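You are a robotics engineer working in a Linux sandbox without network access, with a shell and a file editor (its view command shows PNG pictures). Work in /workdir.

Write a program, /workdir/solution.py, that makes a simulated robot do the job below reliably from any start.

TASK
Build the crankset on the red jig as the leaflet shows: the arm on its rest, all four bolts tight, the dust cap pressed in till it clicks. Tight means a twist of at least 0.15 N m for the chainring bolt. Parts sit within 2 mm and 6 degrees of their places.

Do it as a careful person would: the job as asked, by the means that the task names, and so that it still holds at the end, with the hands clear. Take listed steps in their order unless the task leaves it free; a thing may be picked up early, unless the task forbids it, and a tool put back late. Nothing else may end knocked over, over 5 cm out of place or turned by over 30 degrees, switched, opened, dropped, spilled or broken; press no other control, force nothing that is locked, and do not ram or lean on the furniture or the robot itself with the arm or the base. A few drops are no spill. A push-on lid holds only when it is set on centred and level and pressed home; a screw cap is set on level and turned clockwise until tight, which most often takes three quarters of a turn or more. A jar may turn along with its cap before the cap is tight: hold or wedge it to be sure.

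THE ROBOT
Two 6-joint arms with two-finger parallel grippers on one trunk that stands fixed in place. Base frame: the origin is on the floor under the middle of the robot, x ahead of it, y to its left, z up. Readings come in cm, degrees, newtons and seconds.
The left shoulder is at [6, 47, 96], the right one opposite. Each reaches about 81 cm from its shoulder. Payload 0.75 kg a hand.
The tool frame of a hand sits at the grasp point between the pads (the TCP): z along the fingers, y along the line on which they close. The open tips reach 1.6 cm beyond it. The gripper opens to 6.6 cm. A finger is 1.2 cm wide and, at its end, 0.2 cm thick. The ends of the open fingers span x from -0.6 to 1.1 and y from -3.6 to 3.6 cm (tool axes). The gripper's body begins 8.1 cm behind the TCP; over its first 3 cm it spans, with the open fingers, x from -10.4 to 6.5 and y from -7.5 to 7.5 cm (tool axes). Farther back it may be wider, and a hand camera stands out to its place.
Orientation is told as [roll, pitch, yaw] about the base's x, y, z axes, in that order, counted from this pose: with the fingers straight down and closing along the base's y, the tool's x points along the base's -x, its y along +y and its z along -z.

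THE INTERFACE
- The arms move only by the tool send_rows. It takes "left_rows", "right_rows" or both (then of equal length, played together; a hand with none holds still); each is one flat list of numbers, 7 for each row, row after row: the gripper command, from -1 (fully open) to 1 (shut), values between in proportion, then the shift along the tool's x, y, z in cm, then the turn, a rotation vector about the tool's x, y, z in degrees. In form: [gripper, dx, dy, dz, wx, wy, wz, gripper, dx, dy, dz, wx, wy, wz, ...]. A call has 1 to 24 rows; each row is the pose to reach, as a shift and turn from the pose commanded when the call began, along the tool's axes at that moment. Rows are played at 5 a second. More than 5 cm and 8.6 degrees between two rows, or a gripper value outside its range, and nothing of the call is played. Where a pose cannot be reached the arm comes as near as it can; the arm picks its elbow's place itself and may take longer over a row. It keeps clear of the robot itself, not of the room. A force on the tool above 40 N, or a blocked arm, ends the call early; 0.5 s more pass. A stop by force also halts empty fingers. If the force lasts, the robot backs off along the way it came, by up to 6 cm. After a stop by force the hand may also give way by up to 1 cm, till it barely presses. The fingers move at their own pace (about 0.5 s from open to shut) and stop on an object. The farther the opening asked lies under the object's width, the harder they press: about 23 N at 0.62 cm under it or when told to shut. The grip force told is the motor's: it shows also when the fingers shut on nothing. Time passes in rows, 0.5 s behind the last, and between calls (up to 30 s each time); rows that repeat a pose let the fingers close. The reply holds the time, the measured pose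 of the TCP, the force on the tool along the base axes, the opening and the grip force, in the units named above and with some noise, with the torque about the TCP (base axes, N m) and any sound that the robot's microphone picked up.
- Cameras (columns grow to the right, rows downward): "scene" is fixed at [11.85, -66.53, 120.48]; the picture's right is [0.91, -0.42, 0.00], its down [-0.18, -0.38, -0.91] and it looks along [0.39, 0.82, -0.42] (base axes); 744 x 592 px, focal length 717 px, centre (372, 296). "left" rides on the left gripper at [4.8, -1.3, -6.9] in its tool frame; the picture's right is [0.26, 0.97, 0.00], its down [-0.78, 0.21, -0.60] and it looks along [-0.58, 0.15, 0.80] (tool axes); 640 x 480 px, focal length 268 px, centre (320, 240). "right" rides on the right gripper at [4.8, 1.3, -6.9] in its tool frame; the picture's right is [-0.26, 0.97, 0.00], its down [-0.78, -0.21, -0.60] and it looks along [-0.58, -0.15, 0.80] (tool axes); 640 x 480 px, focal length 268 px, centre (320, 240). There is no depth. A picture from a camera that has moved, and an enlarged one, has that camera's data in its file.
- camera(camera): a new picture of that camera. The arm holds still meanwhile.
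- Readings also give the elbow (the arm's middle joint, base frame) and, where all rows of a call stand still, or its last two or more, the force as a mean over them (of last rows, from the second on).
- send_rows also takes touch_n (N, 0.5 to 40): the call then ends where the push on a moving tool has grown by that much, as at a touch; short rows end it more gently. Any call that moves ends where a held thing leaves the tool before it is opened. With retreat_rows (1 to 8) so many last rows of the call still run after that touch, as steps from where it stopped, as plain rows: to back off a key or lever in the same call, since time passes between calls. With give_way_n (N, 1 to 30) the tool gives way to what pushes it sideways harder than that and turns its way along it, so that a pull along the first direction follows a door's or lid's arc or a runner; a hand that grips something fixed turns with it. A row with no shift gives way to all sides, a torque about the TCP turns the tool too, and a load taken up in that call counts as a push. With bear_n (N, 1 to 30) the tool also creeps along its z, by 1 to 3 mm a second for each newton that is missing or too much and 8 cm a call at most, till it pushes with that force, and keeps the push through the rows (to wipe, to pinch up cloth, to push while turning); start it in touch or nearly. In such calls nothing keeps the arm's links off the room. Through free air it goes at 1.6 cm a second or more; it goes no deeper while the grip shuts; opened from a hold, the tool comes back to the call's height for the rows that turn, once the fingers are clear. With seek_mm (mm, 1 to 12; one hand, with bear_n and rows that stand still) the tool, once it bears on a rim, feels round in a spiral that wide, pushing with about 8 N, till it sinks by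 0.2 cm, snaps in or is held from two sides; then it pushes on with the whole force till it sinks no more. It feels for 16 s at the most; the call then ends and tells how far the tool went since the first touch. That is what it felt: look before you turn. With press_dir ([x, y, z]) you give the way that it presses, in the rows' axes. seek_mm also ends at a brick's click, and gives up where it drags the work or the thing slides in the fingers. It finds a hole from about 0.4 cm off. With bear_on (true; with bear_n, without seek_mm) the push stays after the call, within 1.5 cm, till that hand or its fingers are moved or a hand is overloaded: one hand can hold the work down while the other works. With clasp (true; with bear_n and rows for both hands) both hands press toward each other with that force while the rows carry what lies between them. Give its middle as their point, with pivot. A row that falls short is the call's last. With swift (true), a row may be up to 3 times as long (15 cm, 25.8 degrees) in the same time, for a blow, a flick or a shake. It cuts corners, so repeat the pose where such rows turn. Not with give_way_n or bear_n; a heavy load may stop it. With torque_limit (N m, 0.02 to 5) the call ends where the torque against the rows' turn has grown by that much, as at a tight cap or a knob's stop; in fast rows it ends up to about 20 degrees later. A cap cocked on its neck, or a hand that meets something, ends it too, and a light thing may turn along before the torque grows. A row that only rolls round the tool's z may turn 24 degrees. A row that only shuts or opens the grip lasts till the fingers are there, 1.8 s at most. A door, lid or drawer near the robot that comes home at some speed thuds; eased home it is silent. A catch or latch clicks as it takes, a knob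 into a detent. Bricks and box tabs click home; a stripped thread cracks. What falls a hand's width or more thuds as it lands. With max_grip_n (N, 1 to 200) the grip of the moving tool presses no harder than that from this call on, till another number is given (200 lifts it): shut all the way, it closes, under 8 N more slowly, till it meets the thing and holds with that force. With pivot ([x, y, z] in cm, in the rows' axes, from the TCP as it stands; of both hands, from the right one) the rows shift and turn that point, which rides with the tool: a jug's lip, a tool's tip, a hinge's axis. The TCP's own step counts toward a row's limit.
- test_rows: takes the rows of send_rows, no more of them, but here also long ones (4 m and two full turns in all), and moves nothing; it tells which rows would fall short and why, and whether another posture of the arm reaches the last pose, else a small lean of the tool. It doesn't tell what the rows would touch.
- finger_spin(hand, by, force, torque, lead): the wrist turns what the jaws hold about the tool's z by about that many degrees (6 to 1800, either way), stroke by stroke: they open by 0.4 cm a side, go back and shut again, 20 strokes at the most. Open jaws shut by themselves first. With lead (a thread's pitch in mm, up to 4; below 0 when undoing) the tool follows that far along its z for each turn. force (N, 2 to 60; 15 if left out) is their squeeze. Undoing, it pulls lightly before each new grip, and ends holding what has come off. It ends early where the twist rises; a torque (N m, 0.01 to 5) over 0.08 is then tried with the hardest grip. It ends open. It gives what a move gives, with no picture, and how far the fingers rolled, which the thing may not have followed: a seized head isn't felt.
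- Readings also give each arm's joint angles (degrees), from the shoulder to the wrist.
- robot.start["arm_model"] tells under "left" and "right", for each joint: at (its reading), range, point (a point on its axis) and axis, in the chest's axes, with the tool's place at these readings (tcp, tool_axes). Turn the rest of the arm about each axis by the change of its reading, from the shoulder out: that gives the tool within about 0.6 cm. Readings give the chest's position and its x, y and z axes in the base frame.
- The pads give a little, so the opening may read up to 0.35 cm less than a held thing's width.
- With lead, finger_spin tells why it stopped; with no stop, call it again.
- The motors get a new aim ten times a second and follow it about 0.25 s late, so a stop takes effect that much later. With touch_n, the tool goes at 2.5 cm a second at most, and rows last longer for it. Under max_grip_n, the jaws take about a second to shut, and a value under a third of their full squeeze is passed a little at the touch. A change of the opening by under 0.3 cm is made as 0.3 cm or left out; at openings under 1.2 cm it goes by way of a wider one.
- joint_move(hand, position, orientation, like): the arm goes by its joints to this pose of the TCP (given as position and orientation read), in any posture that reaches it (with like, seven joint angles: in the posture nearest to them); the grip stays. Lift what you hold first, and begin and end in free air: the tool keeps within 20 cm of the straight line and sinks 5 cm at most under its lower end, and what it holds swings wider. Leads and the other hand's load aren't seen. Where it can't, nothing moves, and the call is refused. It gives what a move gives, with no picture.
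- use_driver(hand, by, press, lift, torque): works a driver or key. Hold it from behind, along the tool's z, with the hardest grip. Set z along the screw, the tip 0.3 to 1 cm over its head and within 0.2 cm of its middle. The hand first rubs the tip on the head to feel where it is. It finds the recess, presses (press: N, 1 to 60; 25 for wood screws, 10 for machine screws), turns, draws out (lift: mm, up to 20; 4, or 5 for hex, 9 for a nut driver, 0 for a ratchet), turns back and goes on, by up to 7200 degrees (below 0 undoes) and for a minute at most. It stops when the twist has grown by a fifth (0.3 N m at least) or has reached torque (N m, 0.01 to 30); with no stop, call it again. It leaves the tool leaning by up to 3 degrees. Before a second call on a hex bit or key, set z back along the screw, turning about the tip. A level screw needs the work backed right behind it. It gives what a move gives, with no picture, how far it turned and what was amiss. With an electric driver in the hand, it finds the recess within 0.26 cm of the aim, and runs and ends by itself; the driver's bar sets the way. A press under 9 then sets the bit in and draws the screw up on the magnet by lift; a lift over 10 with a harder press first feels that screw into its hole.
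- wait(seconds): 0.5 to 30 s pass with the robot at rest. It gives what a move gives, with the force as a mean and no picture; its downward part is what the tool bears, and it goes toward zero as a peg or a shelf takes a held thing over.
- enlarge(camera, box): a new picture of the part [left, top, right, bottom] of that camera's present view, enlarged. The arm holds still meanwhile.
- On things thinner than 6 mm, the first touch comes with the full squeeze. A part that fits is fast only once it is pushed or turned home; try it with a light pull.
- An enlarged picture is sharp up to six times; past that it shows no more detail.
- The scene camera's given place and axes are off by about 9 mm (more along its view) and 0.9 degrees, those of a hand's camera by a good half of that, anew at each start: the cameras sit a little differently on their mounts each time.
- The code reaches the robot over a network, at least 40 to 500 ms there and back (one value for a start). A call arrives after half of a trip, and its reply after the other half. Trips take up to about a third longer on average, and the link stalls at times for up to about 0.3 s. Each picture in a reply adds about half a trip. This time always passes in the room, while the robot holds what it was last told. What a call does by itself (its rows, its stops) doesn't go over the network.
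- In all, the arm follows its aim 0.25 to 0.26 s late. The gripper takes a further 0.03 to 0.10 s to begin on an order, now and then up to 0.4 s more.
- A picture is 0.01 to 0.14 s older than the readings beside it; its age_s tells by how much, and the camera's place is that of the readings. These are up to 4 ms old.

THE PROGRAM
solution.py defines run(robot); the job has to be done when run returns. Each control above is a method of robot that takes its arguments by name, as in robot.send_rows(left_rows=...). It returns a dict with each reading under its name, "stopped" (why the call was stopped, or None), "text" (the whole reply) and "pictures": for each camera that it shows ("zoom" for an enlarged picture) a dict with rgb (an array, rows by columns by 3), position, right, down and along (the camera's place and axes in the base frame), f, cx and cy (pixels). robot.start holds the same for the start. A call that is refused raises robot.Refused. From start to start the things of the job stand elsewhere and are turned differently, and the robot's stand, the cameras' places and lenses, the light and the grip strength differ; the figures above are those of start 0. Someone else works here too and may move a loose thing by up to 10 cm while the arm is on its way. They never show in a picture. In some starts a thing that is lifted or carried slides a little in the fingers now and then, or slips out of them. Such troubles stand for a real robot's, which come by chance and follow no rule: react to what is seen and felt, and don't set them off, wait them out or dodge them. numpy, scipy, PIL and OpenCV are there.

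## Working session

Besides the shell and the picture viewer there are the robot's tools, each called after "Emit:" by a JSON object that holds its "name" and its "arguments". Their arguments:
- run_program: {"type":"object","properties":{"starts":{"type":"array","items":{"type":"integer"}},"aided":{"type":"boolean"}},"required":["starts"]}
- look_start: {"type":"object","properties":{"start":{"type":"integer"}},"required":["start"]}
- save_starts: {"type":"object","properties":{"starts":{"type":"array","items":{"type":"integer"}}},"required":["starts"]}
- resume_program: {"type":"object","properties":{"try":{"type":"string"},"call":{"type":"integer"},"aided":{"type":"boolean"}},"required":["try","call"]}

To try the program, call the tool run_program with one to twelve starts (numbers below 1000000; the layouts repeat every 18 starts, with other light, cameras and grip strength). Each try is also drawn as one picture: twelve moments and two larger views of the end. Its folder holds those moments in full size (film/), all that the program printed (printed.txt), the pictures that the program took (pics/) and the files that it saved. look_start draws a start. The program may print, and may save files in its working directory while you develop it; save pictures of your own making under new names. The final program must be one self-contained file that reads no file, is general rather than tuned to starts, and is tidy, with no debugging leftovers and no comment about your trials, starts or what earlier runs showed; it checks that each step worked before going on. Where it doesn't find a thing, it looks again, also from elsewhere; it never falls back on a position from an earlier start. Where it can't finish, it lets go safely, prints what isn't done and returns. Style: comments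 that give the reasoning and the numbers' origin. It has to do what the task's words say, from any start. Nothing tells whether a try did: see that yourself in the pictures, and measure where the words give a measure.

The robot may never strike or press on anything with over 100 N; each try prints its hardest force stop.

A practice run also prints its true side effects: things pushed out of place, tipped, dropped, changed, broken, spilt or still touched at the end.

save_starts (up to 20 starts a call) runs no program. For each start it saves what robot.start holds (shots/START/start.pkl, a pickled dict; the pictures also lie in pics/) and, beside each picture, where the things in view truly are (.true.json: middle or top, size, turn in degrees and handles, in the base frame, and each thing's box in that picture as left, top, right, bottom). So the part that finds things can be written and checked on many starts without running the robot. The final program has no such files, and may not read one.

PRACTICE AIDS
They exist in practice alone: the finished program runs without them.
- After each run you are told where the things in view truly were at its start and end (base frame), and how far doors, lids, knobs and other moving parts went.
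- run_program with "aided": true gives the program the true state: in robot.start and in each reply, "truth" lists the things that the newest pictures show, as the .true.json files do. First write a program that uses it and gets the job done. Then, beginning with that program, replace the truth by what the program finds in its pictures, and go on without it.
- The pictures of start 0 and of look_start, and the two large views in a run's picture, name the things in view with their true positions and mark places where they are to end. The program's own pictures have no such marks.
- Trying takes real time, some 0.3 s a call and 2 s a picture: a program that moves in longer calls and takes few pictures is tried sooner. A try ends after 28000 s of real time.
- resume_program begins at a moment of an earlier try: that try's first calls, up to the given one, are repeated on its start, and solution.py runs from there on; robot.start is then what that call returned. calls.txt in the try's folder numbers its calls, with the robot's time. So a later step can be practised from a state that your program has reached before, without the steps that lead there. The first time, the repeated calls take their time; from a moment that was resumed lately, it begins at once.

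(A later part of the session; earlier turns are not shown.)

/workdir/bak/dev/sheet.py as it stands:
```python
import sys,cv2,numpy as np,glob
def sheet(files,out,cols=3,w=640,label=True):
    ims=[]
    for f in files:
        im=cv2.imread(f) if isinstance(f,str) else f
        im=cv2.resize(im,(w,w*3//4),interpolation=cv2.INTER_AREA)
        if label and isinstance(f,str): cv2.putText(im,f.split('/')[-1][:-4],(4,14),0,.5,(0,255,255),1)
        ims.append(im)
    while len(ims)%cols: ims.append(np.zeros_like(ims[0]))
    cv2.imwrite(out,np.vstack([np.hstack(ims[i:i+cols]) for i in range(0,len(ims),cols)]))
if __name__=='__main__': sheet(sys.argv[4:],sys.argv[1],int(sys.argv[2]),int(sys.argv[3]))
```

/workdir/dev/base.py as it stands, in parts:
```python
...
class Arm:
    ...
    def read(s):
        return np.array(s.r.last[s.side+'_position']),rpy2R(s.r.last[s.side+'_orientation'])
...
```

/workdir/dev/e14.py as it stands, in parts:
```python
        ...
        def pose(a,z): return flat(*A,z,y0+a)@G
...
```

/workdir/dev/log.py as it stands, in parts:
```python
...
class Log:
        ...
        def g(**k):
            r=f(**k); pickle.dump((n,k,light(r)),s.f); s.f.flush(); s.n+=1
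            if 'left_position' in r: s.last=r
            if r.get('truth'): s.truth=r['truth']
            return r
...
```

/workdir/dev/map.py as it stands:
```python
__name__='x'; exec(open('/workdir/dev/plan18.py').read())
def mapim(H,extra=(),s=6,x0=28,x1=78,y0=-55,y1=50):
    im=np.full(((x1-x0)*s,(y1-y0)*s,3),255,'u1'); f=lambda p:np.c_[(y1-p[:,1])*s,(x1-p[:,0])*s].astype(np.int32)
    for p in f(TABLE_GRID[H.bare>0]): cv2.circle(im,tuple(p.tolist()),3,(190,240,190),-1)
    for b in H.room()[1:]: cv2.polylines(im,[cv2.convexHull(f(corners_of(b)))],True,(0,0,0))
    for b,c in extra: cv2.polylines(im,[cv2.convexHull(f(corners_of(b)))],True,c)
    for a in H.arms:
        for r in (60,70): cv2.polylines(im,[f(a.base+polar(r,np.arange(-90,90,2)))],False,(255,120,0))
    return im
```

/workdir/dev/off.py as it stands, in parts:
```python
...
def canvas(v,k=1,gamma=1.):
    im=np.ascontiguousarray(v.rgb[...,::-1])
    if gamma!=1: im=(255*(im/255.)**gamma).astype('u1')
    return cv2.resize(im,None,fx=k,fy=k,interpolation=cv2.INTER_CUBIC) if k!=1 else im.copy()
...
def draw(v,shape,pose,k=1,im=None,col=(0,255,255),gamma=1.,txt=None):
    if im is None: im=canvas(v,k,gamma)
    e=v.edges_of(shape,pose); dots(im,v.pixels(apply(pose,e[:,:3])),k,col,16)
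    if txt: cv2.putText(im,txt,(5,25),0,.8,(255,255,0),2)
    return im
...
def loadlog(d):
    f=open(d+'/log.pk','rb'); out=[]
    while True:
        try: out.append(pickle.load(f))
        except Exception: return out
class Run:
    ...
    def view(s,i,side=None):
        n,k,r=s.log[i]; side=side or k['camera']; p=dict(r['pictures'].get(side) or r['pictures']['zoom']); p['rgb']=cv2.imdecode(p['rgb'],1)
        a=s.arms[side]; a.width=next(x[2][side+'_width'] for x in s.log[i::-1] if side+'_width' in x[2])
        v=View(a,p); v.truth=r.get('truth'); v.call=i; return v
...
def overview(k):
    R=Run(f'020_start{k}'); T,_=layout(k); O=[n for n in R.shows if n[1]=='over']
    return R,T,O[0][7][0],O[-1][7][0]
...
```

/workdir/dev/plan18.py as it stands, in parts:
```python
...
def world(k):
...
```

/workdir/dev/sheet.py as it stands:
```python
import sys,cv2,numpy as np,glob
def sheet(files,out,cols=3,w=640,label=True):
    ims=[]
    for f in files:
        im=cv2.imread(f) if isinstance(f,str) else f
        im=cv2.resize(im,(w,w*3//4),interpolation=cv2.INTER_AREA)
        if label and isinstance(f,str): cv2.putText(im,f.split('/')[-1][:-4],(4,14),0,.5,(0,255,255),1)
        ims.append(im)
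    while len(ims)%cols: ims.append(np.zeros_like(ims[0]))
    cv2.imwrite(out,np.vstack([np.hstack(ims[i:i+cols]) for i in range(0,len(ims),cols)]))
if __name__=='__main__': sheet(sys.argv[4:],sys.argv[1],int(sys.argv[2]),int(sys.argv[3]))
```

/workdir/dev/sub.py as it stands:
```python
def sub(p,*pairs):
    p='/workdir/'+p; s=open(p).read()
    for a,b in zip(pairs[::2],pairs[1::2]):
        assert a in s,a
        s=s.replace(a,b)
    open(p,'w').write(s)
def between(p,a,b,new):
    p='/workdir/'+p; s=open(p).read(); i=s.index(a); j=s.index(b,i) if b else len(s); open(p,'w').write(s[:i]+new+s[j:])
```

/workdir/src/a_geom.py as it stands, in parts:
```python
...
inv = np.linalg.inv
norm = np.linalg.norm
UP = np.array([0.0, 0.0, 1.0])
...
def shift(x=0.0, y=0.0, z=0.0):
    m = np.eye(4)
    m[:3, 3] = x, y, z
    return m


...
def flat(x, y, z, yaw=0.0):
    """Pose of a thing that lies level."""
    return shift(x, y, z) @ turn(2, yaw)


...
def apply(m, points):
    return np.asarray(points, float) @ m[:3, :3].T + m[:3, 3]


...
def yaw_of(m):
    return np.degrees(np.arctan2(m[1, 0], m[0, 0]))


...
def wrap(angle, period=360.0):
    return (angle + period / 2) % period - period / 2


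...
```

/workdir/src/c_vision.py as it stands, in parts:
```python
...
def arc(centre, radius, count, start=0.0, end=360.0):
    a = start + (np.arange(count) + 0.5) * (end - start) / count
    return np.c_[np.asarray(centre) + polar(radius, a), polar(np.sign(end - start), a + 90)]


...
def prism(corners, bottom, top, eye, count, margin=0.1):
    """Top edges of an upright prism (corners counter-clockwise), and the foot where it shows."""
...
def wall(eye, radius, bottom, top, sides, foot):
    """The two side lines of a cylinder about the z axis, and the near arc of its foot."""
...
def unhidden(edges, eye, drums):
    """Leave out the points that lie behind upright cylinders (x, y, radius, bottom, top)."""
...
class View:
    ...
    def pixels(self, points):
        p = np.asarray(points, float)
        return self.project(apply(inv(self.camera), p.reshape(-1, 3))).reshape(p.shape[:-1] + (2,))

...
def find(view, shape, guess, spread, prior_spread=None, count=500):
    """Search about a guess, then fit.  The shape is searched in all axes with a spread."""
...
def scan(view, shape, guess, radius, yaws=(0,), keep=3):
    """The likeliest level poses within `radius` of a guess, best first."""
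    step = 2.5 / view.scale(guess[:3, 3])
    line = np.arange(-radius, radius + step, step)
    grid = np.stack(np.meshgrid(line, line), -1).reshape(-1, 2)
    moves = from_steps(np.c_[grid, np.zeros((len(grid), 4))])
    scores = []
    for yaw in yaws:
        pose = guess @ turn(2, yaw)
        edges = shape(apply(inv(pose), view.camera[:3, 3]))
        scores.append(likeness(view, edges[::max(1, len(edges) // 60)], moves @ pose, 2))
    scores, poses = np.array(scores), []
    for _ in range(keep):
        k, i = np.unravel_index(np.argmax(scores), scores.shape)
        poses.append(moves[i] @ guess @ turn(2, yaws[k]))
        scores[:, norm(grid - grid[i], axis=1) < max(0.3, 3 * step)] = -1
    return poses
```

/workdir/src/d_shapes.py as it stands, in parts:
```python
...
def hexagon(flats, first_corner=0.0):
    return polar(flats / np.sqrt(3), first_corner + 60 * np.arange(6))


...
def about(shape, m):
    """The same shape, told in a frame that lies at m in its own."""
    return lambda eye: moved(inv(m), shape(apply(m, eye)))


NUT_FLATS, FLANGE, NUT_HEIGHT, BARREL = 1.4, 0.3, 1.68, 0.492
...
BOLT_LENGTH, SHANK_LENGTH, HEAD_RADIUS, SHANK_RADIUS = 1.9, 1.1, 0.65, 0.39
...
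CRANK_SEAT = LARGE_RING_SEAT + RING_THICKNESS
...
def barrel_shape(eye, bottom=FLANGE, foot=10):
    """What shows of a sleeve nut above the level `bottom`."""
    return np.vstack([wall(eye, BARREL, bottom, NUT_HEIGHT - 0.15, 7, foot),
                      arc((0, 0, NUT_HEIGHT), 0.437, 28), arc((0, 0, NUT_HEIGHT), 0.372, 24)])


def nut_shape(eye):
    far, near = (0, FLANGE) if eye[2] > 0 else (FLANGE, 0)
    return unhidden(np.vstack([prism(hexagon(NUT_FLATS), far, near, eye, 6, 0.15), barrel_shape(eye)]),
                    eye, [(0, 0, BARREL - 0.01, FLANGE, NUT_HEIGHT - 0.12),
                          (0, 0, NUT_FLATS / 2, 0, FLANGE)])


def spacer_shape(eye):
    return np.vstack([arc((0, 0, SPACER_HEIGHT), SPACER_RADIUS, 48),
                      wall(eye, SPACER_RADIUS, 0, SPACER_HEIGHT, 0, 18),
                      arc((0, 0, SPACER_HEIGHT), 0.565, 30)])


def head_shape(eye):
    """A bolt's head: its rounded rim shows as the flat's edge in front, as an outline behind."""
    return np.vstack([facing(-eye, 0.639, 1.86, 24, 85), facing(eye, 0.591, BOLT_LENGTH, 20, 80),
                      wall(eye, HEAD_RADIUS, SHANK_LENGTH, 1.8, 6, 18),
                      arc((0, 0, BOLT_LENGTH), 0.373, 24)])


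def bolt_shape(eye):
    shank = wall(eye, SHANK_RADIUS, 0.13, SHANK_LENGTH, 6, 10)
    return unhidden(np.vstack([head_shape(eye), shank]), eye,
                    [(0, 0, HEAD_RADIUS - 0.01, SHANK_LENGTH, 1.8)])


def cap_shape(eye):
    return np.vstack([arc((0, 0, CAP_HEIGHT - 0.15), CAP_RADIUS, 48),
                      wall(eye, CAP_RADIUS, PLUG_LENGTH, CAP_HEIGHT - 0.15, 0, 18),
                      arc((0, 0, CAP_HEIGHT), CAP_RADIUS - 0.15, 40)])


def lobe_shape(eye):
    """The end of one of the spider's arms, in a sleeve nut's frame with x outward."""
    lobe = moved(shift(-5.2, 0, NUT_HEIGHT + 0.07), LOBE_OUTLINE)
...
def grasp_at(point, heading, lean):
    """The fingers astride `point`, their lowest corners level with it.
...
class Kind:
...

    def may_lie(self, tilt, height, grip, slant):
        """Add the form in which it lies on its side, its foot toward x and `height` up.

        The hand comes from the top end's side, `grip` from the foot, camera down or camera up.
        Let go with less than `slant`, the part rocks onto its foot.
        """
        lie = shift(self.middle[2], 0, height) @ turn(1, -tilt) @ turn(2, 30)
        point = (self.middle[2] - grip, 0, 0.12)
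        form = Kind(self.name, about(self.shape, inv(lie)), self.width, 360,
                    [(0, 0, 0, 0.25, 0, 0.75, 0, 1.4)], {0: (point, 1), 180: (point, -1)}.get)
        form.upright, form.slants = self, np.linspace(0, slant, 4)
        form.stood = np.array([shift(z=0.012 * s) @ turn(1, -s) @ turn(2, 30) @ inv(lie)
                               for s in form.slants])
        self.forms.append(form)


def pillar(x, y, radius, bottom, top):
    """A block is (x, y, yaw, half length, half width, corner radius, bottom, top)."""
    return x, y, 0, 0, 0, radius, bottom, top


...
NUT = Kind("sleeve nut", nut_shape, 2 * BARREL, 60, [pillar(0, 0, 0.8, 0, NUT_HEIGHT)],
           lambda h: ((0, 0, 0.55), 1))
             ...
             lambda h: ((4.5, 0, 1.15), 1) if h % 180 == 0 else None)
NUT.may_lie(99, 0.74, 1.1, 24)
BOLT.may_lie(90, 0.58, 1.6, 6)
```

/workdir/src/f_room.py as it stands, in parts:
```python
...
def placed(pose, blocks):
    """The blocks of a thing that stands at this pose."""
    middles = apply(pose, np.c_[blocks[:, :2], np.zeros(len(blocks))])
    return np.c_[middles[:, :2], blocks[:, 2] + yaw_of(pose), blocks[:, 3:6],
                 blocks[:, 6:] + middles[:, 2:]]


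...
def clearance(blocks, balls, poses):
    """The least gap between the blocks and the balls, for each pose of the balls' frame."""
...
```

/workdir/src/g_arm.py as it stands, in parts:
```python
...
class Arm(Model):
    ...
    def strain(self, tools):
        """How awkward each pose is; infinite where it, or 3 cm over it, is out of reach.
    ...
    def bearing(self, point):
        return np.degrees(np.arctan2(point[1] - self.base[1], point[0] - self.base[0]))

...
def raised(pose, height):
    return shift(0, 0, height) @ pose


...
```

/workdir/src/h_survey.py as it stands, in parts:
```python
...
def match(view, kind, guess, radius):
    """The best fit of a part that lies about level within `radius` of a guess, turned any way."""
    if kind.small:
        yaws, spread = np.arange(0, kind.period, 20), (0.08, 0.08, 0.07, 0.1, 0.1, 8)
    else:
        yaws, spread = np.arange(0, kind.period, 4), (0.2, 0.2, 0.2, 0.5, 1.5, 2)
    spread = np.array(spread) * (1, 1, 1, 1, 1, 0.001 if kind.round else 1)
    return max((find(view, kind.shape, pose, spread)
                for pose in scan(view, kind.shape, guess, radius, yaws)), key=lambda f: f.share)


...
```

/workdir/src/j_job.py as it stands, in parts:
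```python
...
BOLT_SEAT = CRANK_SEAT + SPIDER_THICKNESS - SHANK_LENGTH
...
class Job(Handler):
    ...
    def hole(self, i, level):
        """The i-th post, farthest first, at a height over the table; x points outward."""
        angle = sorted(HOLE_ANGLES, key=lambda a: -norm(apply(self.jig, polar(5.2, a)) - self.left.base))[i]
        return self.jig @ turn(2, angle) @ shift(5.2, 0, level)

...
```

View /tmp/a.png

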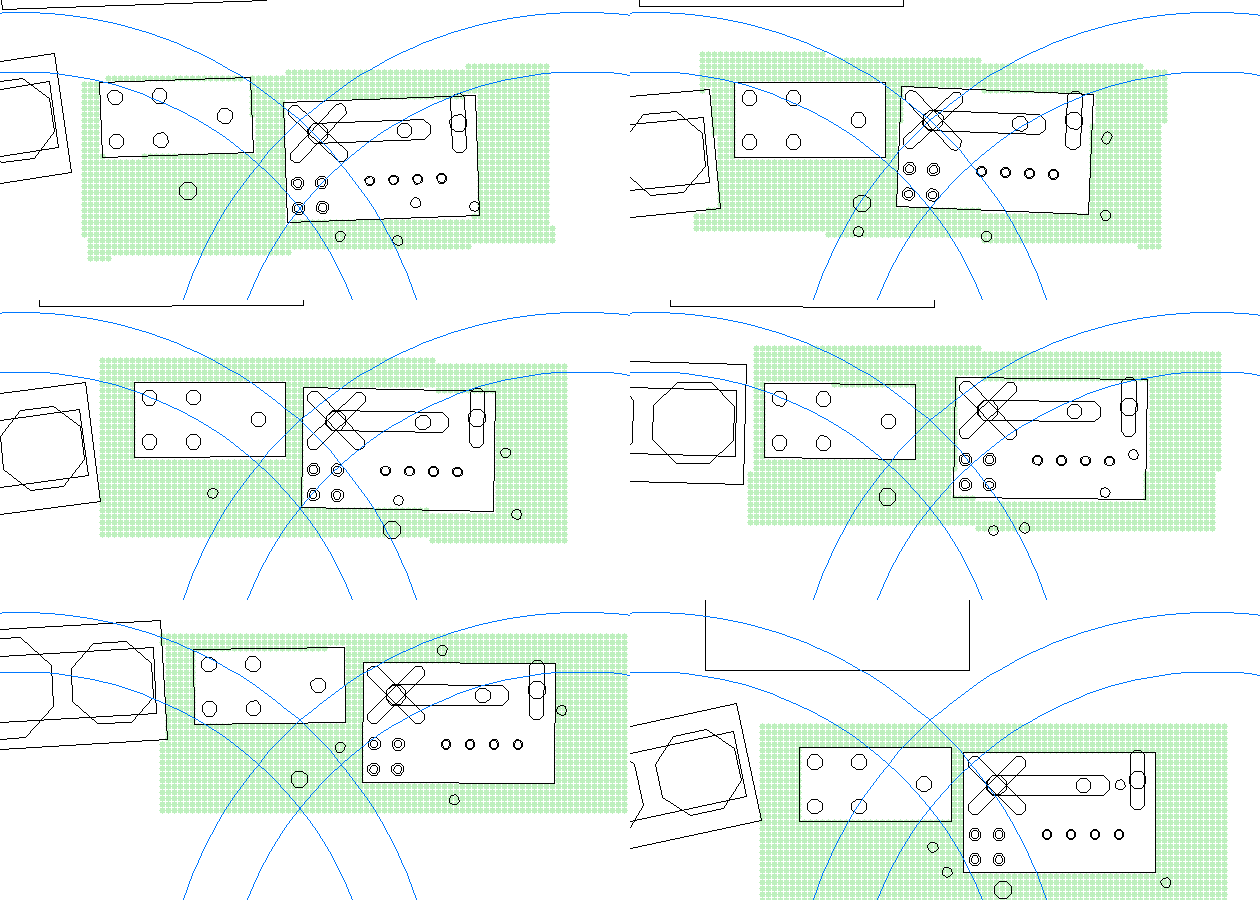

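```bash
cd /workdir && cat > /tmp/b.py <<'E'
exec(open('/workdir/dev/off.py').read())
L=loadlog('/workdir/runs/014_start1')
for i in range(128,len(L)):
    n,k,r=L[i]
    t=[t for t in r.get('truth') or () if t['name']=='crank']
    if t: print(i,n,t[0]['centre'],t[0]['tilt'],t[0]['yaw'],t[0]['foot_top_z'],t[0]['size'])
for i in (131,136,137,138,139,144,147,153,154,155,156):
    r=L[i][2]; s='right' if i<146 else 'left'
    if s+'_width' in r: print(i,L[i][0],r[s+'_contact_force'],r[s+'_ft_torque'])
print(L[137][2]['text'][:100], [k for k in L[137][2] if 'left' not in k and 'right' not in k])
E
python3 /tmp/b.py; ls runs/014_start1/v01[3-6]*
```

```text
128 send_rows [52.8, -16.4, 77.8] 0 -91.0 [76.5, 79.2] [23.0, 9.4, 2.7]
129 camera [52.8, -16.4, 77.8] 0 -91.0 [76.5, 79.2] [23.0, 9.4, 2.7]
130 send_rows [52.8, -16.4, 77.8] 0 -91.0 [76.5, 79.2] [23.0, 9.4, 2.7]
131 send_rows [52.8, -16.4, 77.8] 0 -91.0 [76.5, 79.2] [23.0, 9.4, 2.7]
132 camera [52.8, -16.4, 77.8] 0 -91.0 [76.5, 79.2] [23.0, 9.4, 2.7]
133 send_rows [52.8, -16.4, 77.8] 0 -91.0 [76.5, 79.2] [23.0, 9.4, 2.7]
134 send_rows [52.8, -16.4, 77.8] 0 -91.0 [76.5, 79.2] [23.0, 9.4, 2.7]
135 send_rows [52.8, -16.4, 77.8] 0 -91.0 [76.5, 79.2] [23.0, 9.4, 2.7]
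136 send_rows [52.8, -16.4, 77.8] 0 -91.0 [76.5, 79.2] [23.0, 9.4, 2.7]
137 send_rows [52.8, -16.4, 77.8] 0 -91.0 [76.5, 79.2] [23.0, 9.4, 2.7]
138 send_rows [52.7, -16.7, 79.3] 0 -91.0 [77.9, 80.8] [23.0, 9.4, 2.7]
139 send_rows [37.7, -3.8, 75.9] 1 -90.0 [74.4, 77.4] [23.0, 9.4, 2.7]
140 camera [37.7, -3.8, 75.9] 1 -90.0 [74.3, 77.4] [23.0, 9.4, 2.7]
141 send_rows [37.9, -3.4, 75.8] 2 -91.0 [74.0, 77.6] [23.0, 9.4, 2.7]
142 send_rows [38.0, -3.3, 75.8] 2 -91.0 [74.0, 77.6] [23.0, 9.4, 2.7]
143 send_rows [38.0, -3.3, 75.8] 2 -91.0 [74.0, 77.7] [23.0, 9.4, 2.7]
144 send_rows [38.1, -3.3, 75.8] 2 -91.0 [74.0, 77.6] [23.0, 9.4, 2.7]
145 send_rows [38.1, -3.3, 75.8] 2 -91.0 [74.0, 77.6] [23.0, 9.4, 2.7]
146 send_rows [38.1, -3.3, 75.8] 2 -91.0 [74.0, 77.6] [23.0, 9.4, 2.7]
147 send_rows [38.1, -3.3, 75.8] 2 -91.0 [74.0, 77.6] [23.0, 9.4, 2.7]
148 camera [38.1, -3.3, 75.8] 2 -91.0 [74.0, 77.6] [23.0, 9.4, 2.7]
149 send_rows [38.1, -3.3, 75.8] 2 -91.0 [74.0, 77.6] [23.0, 9.4, 2.7]
150 send_rows [38.1, -3.3, 75.8] 2 -91.0 [74.0, 77.6] [23.0, 9.4, 2.7]
151 send_rows [38.1, -3.3, 75.8] 2 -91.0 [74.0, 77.6] [23.0, 9.4, 2.7]
152 send_rows [38.1, -3.3, 75.8] 2 -91.0 [74.0, 77.6] [23.0, 9.4, 2.7]
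153 send_rows [38.1, -3.3, 75.8] 2 -91.0 [74.0, 77.6] [23.0, 9.4, 2.7]
154 send_rows [38.0, -3.3, 75.8] 2 -91.0 [74.0, 77.6] [23.0, 9.4, 2.7]
155 send_rows [38.0, -3.2, 77.5] 2 -91.0 [75.7, 79.3] [23.0, 9.4, 2.7]
156 send_rows [50.6, 14.8, 81.6] 2 -90.0 [79.9, 83.3] [23.0, 9.4, 2.7]
157 camera [50.6, 14.7, 81.6] 2 -90.0 [79.9, 83.3] [23.0, 9.4, 2.7]
158 send_rows [52.7, 14.8, 81.6] 0 -90.0 [80.1, 83.0] [23.0, 9.4, 2.7]
159 send_rows [52.9, 14.7, 81.0] 1 -90.0 [79.6, 82.5] [23.0, 9.4, 2.7]
160 send_rows [52.9, 14.7, 80.7] 1 -90.0 [79.2, 82.2] [23.0, 9.4, 2.7]
161 send_rows [53.0, 14.7, 80.6] 0 -90.0 [79.2, 82.0] [23.0, 9.4, 2.7]
162 send_rows [53.0, 14.7, 80.7] 0 -90.0 [79.3, 82.1] [23.0, 9.4, 2.7]
163 send_rows [53.0, 14.6, 80.6] 0 -90.0 [79.2, 82.0] [23.0, 9.4, 2.7]
164 send_rows [53.0, 14.6, 80.6] 0 -90.0 [79.2, 82.0] [23.0, 9.4, 2.7]
165 camera [53.0, 14.6, 80.6] 0 -90.0 [79.2, 82.0] [23.0, 9.4, 2.7]
131 send_rows [-14.8, -9.6, 1.0] [0.07, -0.37, -0.06]
136 send_rows [-2.4, -1.6, 2.9] [-0.15, 0.06, 0.01]
137 send_rows [-2.8, -2.5, 2.3] [0.01, 0.11, 0.0]
138 send_rows [2.9, 1.3, -10.7] [0.27, -0.22, -0.06]
139 send_rows [-2.1, -3.7, 4.6] [-0.39, 0.14, 0.03]
144 send_rows [-0.5, -0.9, 0.2] [-0.22, 0.26, 0.02]
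147 send_rows [-10.4, 15.3, 2.0] [-0.18, -0.3, -0.03]
153 send_rows [-3.6, 4.9, 2.7] [-0.17, -0.29, 0.01]
154 send_rows [-6.0, 8.2, 3.3] [-0.3, -0.11, 0.05]
155 send_rows [2.1, -3.1, -10.9] [-0.23, -0.18, 0.01]
156 send_rows [1.3, -1.7, 1.5] [0.27, 0.16, -0.09]
time: 440.5
left_position: [29.23, 49.81, 97.81]
left_orientation: [1.0, 1.0, -0.1]
left_contact_for ['stopped', 'text', 'time', 'chest position', 'chest axes', 'truth', 'pictures']
runs/014_start1/v0132_sight.jpg
runs/014_start1/v0140_load.jpg
runs/014_start1/v0148_sight.jpg
runs/014_start1/v0157_load.jpg
runs/014_start1/v0157_mark.jpg
runs/014_start1/v0165_sight.jpg
```

```bash
cd /workdir && cat > /tmp/b.py <<'E'
exec(open('/workdir/dev/map.py').read())
def fpts(op,slope):
    P=[]
    for d in np.arange(0,4.2,.3):
        for y in (.097*d,.24+slope*d):
            for x in np.linspace(-.15-.352*d,.8+.215*d,4): P+=[(x,s*(op/2+y),1.6-d,0) for s in(1,-1)]
    return np.array(P)
blocks=np.array([pillar(0,0,1.95,0,2.7)]+[(x,0,0,1,1.79-(x-2)*.0433,0,0,2.57) for x in(1,3,5,7,9)])
HD=np.arange(-130,45,5)
for k in (6,10,4,12,14,8):
    H=world(k); L=H.left; seat=H.hole(0,BOLT_SEAT); cb=placed(raised(H.jig,CRANK_SEAT),blocks); print(k,seat[:2,3],'d %.1f bearing %.0f jig yaw %.0f'%(norm(seat[:2,3]-L.base[:2]),L.bearing(seat[:3,3]),yaw_of(H.jig)))
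    if k in(6,10,8):
      for lean in (15,20,25,30,35,45):
        T=np.array([shift(*seat[:3,3])@grasp_at(UP*1.4,h,lean) for h in HD]); c=clearance(cb,fpts(1.8,.42),T); s=L.strain(T)
        print('  ',lean,' '.join('%2d'%round(x*10) if np.isfinite(y) else ' .' for x,y in zip(c,s)))
print('     ',' '.join('%2d'%(abs(h)//10) for h in HD))
E
python3 /tmp/b.py
```

```text
6 [51.91  2.71] d 63.8 bearing -44 jig yaw -90
   15  .  .  .  .  .  .  .  .  .  .  . -1 -1 -1 -1 -1  0 -1 -1 -1  0  1  1  2  .  .  .  .  .  .  .  .  .  .  .
   20  .  .  .  .  .  .  .  .  0 -1 -2 -2 -2 -2 -2 -2 -1 -1 -2 -1 -1  0  0  1  2  4  4  2  .  .  .  .  .  .  .
   25  .  .  .  .  .  .  1  0 -1 -1 -2 -3 -3 -3 -3 -3 -2 -1 -2 -2 -1 -1 -1  0  1  2  2  1  0  .  .  .  .  .  .
   30  .  .  .  .  .  3  1  0  0 -2 -2 -3 -4 -4 -4 -4 -3 -1 -2 -3 -2 -2 -2 -1  0  0  0  0  0 -1  .  .  .  .  .
   35  .  .  .  .  .  2  1 -1 -1 -1 -3 -3 -4 -4 -5 -5 -3 -2 -1 -3 -3 -3 -3 -2 -1 -1 -1 -1 -1 -2 -3  .  .  .  .
   45  .  .  .  .  4  1 -1 -2 -3 -3 -3 -3 -5 -6 -6 -6  .  .  .  . -4 -6 -5 -4 -4 -4 -3 -4 -4 -4 -4  .  .  .  .
10 [56.98  2.81] d 67.5 bearing -41 jig yaw -90
   15  .  .  .  .  .  .  .  .  .  .  .  .  .  .  .  .  .  .  .  .  .  .  .  .  .  .  .  .  .  .  .  .  .  .  .
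   20  .  .  .  .  .  .  .  .  .  .  .  .  .  .  .  .  .  .  .  .  .  .  .  .  .  .  .  .  .  .  .  .  .  .  .
   25  .  .  .  .  .  .  .  .  .  .  .  .  . -3 -3 -3 -2 -1 -2 -2 -1 -1 -1  .  .  .  .  .  .  .  .  .  .  .  .
   30  .  .  .  .  .  .  .  .  .  .  . -3 -4 -4 -4 -4 -3 -1 -2 -3 -2 -2 -2 -1  0  0  .  .  .  .  .  .  .  .  .
   35  .  .  .  .  .  .  .  .  . -1 -3 -3 -4 -4 -5 -5 -3 -2 -1 -3 -3 -3 -3 -2 -1 -1 -1 -1  .  .  .  .  .  .  .
   45  .  .  .  .  .  .  . -2 -3 -3 -3 -3 -5 -6 -6 -6 -5 -4 -4 -4 -4 -6 -5 -4 -4 -4 -3 -4 -4  .  .  .  .  .  .
4 [56.5   7.66] d 64.0 bearing -38 jig yaw -90
12 [51.06  2.69] d 63.2 bearing -45 jig yaw -91
14 [62.42 17.06] d 63.9 bearing -28 jig yaw -91
8 [67.31  7.84] d 72.8 bearing -33 jig yaw -89
   15  .  .  .  .  .  .  .  .  .  .  .  .  .  .  .  .  .  .  .  .  .  .  .  .  .  .  .  .  .  .  .  .  .  .  .
   20  .  .  .  .  .  .  .  .  .  .  .  .  .  .  .  .  .  .  .  .  .  .  .  .  .  .  .  .  .  .  .  .  .  .  .
   25  .  .  .  .  .  .  .  .  .  .  .  .  .  .  .  .  .  .  .  .  .  .  .  .  .  .  .  .  .  .  .  .  .  .  .
   30  .  .  .  .  .  .  .  .  .  .  .  .  .  .  .  .  .  .  .  .  .  .  .  .  .  .  .  .  .  .  .  .  .  .  .
   35  .  .  .  .  .  .  .  .  .  .  .  .  .  .  .  .  .  .  .  .  .  .  .  .  .  .  .  .  .  .  .  .  .  .  .
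   45  .  .  .  .  .  .  .  .  .  .  .  .  .  . -6 -6 -6 -4 -4 -4 -4 -6 -5 -4 -4 -4  .  .  .  .  .  .  .  .  .
      13 12 12 11 11 10 10  9  9  8  8  7  7  6  6  5  5  4  4  3  3  2  2  1  1  0  0  0  1  1  2  2  3  3  4
```

```bash
cd /workdir && cat > /tmp/b.py <<'E'
exec(open('/workdir/dev/off.py').read())
ims=[]
for k in (20,24,30):
    R,T,J,B=overview(k); t=[t for t in T if t['name']=='sleeve nut' and t['tilt']>45][0]; print(k,t['centre'],t['yaw'],apply(inv(B),t['centre']))
    row=[]
    for c in (23,27,33):
        v=R.view(c); g=flat(*t['centre'][:2],74); f=match(v,NUT.forms[1],g,.6); f2=match(v,NUT,g,.6); print('  ',c,round(f.share,2),f.seen,f.pose[:3,3],round(yaw_of(f.pose)),'upright',round(f2.share,2))
        u=v.pixels(g[:3,3]+.6*UP).astype(int).clip(25,(615,455)); 
        for im in (canvas(v,4,.7),draw(v,NUT.forms[1].shape,f.pose,4,gamma=.7)): row.append(im[4*u[1]-100:4*u[1]+100,4*u[0]-100:4*u[0]+100])
    ims.append(np.hstack(row))
cv2.imwrite('/tmp/a.png',np.vstack(ims))
E
rm -f /tmp/a.png; python3 /tmp/b.py
```

```text
20 [55.0, -29.5, 74.6] -21.0 [18.59  2.8   0.6 ]
   23 0.39 116 [ 54.98 -28.78  74.04] 7 upright 0.29
   27 0.41 121 [ 54.96 -28.56  73.94] 19 upright 0.34
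   33 0.4 89 [ 55.47 -28.59  73.93] -146 upright 0.26
24 [30.4, -45.4, 74.6] 4.0 [ 14.   -12.08   0.6 ]
   23 0.62 16 [ 31.02 -44.97  73.99] 35 upright 0.0
   27 0.3 121 [ 30.81 -45.08  74.02] -76 upright 0.29
   33 0.59 122 [ 30.88 -45.18  73.98] -86 upright 0.28
30 [44.8, -50.2, 74.6] -175.0 [18.95  2.56  0.6 ]
   23 0.62 82 [ 44.55 -49.92  74.03] 98 upright 0.24
   27 0.57 84 [ 44.58 -49.94  74.02] 98 upright 0.37
   33 0.55 92 [ 44.58 -50.    74.08] 97 upright 0.25
```

View /tmp/a.png

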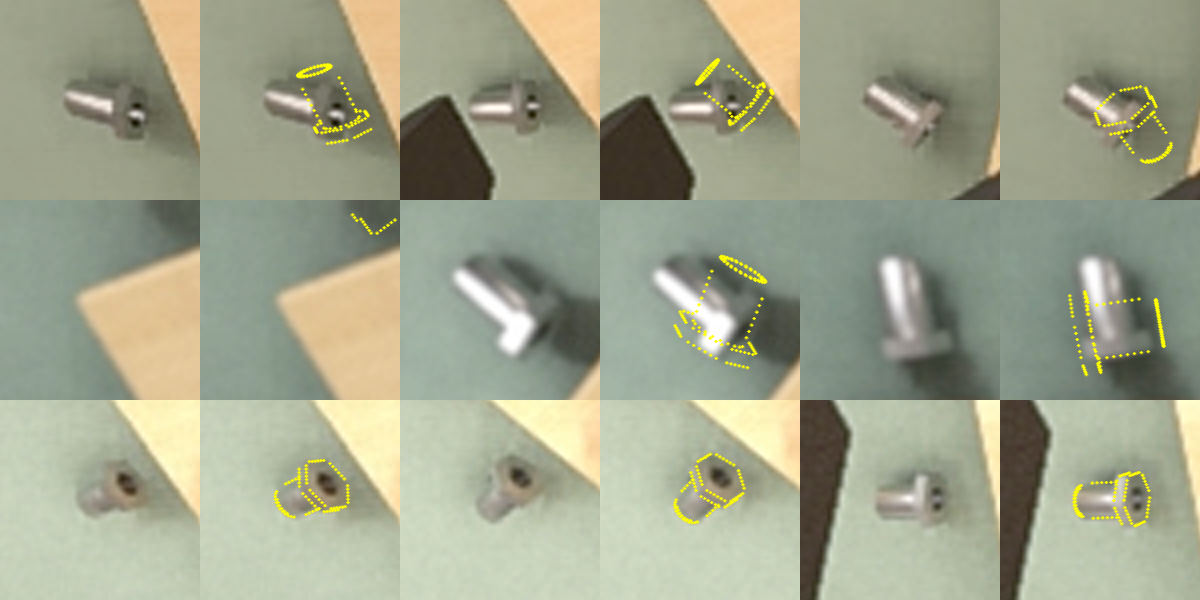

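```bash
cd /workdir && cat > /tmp/e.py <<'E'
exec(open('/workdir/dev/sub.py').read())
between('src/d_shapes.py','def nut_shape','def spacer_shape','''def nut_shape(eye):
    return unhidden(np.vstack([prism(hexagon(NUT_FLATS), 0, FLANGE, eye, 6, 0.15), barrel_shape(eye)]),
                    eye, [(0, 0, BARREL - 0.01, FLANGE, NUT_HEIGHT - 0.12)])


def nut_side_shape(eye):
    far, near = (0, FLANGE) if eye[2] > 0 else (FLANGE, 0)
    edges = [prism(hexagon(NUT_FLATS), far, near, eye, 5, 0.15), arc((0, 0, 0), 0.372, 16),
             wall(eye, BARREL, FLANGE, NUT_HEIGHT, 16, 0), arc((0, 0, NUT_HEIGHT), 0.437, 22)]
    return unhidden(np.vstack(edges), eye, [(0, 0, BARREL - 0.01, FLANGE, NUT_HEIGHT),
                                            (0, 0, NUT_FLATS / 2, 0, FLANGE)])


''')
between('src/d_shapes.py','def bolt_shape','def cap_shape','''def bolt_shape(eye):
    shank = wall(eye, SHANK_RADIUS, 0.13, SHANK_LENGTH, 6, 10)
    return np.vstack([head_shape(eye), unhidden(shank, eye, [(0, 0, HEAD_RADIUS, SHANK_LENGTH, 1.8)])])


def bolt_side_shape(eye):
    edges = [wall(eye, SHANK_RADIUS, 0, SHANK_LENGTH, 12, 0), arc((0, 0, 0), 0.3, 16),
             wall(eye, HEAD_RADIUS, SHANK_LENGTH, BOLT_LENGTH, 10, 0),
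             arc((0, 0, SHANK_LENGTH), HEAD_RADIUS, 30), arc((0, 0, BOLT_LENGTH), 0.6, 30)]
    return unhidden(np.vstack(edges), eye, [(0, 0, SHANK_RADIUS - 0.01, 0, SHANK_LENGTH),
                                            (0, 0, HEAD_RADIUS - 0.01, SHANK_LENGTH, BOLT_LENGTH)])


''')
sub('src/d_shapes.py','def may_lie(self, tilt,','def may_lie(self, shape, tilt,','about(self.shape, inv(lie))','about(shape, inv(lie))','NUT.may_lie(99','NUT.may_lie(nut_side_shape, 99','BOLT.may_lie(90','BOLT.may_lie(bolt_side_shape, 90')
sub('src/c_vision.py','''        scores[:, norm(grid - grid[i], axis=1) < max(0.3, 3 * step)] = -1
''','''        alike = np.abs(wrap(np.array(yaws) - yaws[k])) < 45
        scores[np.ix_(alike, norm(grid - grid[i], axis=1) < max(0.3, 3 * step))] = -1
''')
sub('src/h_survey.py','''    return max((find(view, kind.shape, pose, spread)
                for pose in scan(view, kind.shape, guess, radius, yaws)), key=lambda f: f.share)''',
'''    poses = scan(view, kind.shape, guess, radius, yaws, 5 if kind.period == 360 else 3)
    return max((find(view, kind.shape, pose, spread) for pose in poses), key=lambda f: f.share)''')
E
python3 /tmp/e.py; rm -f /tmp/a.png; sed -i 's/g,.6)/g,1.)/g' /tmp/b.py; python3 /tmp/b.py
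```

```text
20 [55.0, -29.5, 74.6] -21.0 [18.59  2.8   0.6 ]
   23 0.53 93 [ 54.76 -29.35  73.95] 72 upright 0.31
   27 0.47 91 [ 54.79 -29.34  73.95] 75 upright 0.31
   33 0.54 98 [ 54.64 -29.32  74.09] 77 upright 0.25
24 [30.4, -45.4, 74.6] 4.0 [ 14.   -12.08   0.6 ]
   23 0.72 18 [ 31.59 -44.78  74.01] 178 upright 0.25
   27 0.37 92 [ 30.28 -45.91  73.97] -177 upright 0.29
   33 0.56 89 [ 30.88 -45.15  73.98] -86 upright 0.25
30 [44.8, -50.2, 74.6] -175.0 [18.95  2.56  0.6 ]
   23 0.65 85 [ 44.58 -49.96  73.95] 97 upright 0.35
   27 0.49 85 [ 44.61 -49.88  74.02] 99 upright 0.29
   33 0.54 91 [ 44.23 -49.94  73.96] 99 upright 0.33
```

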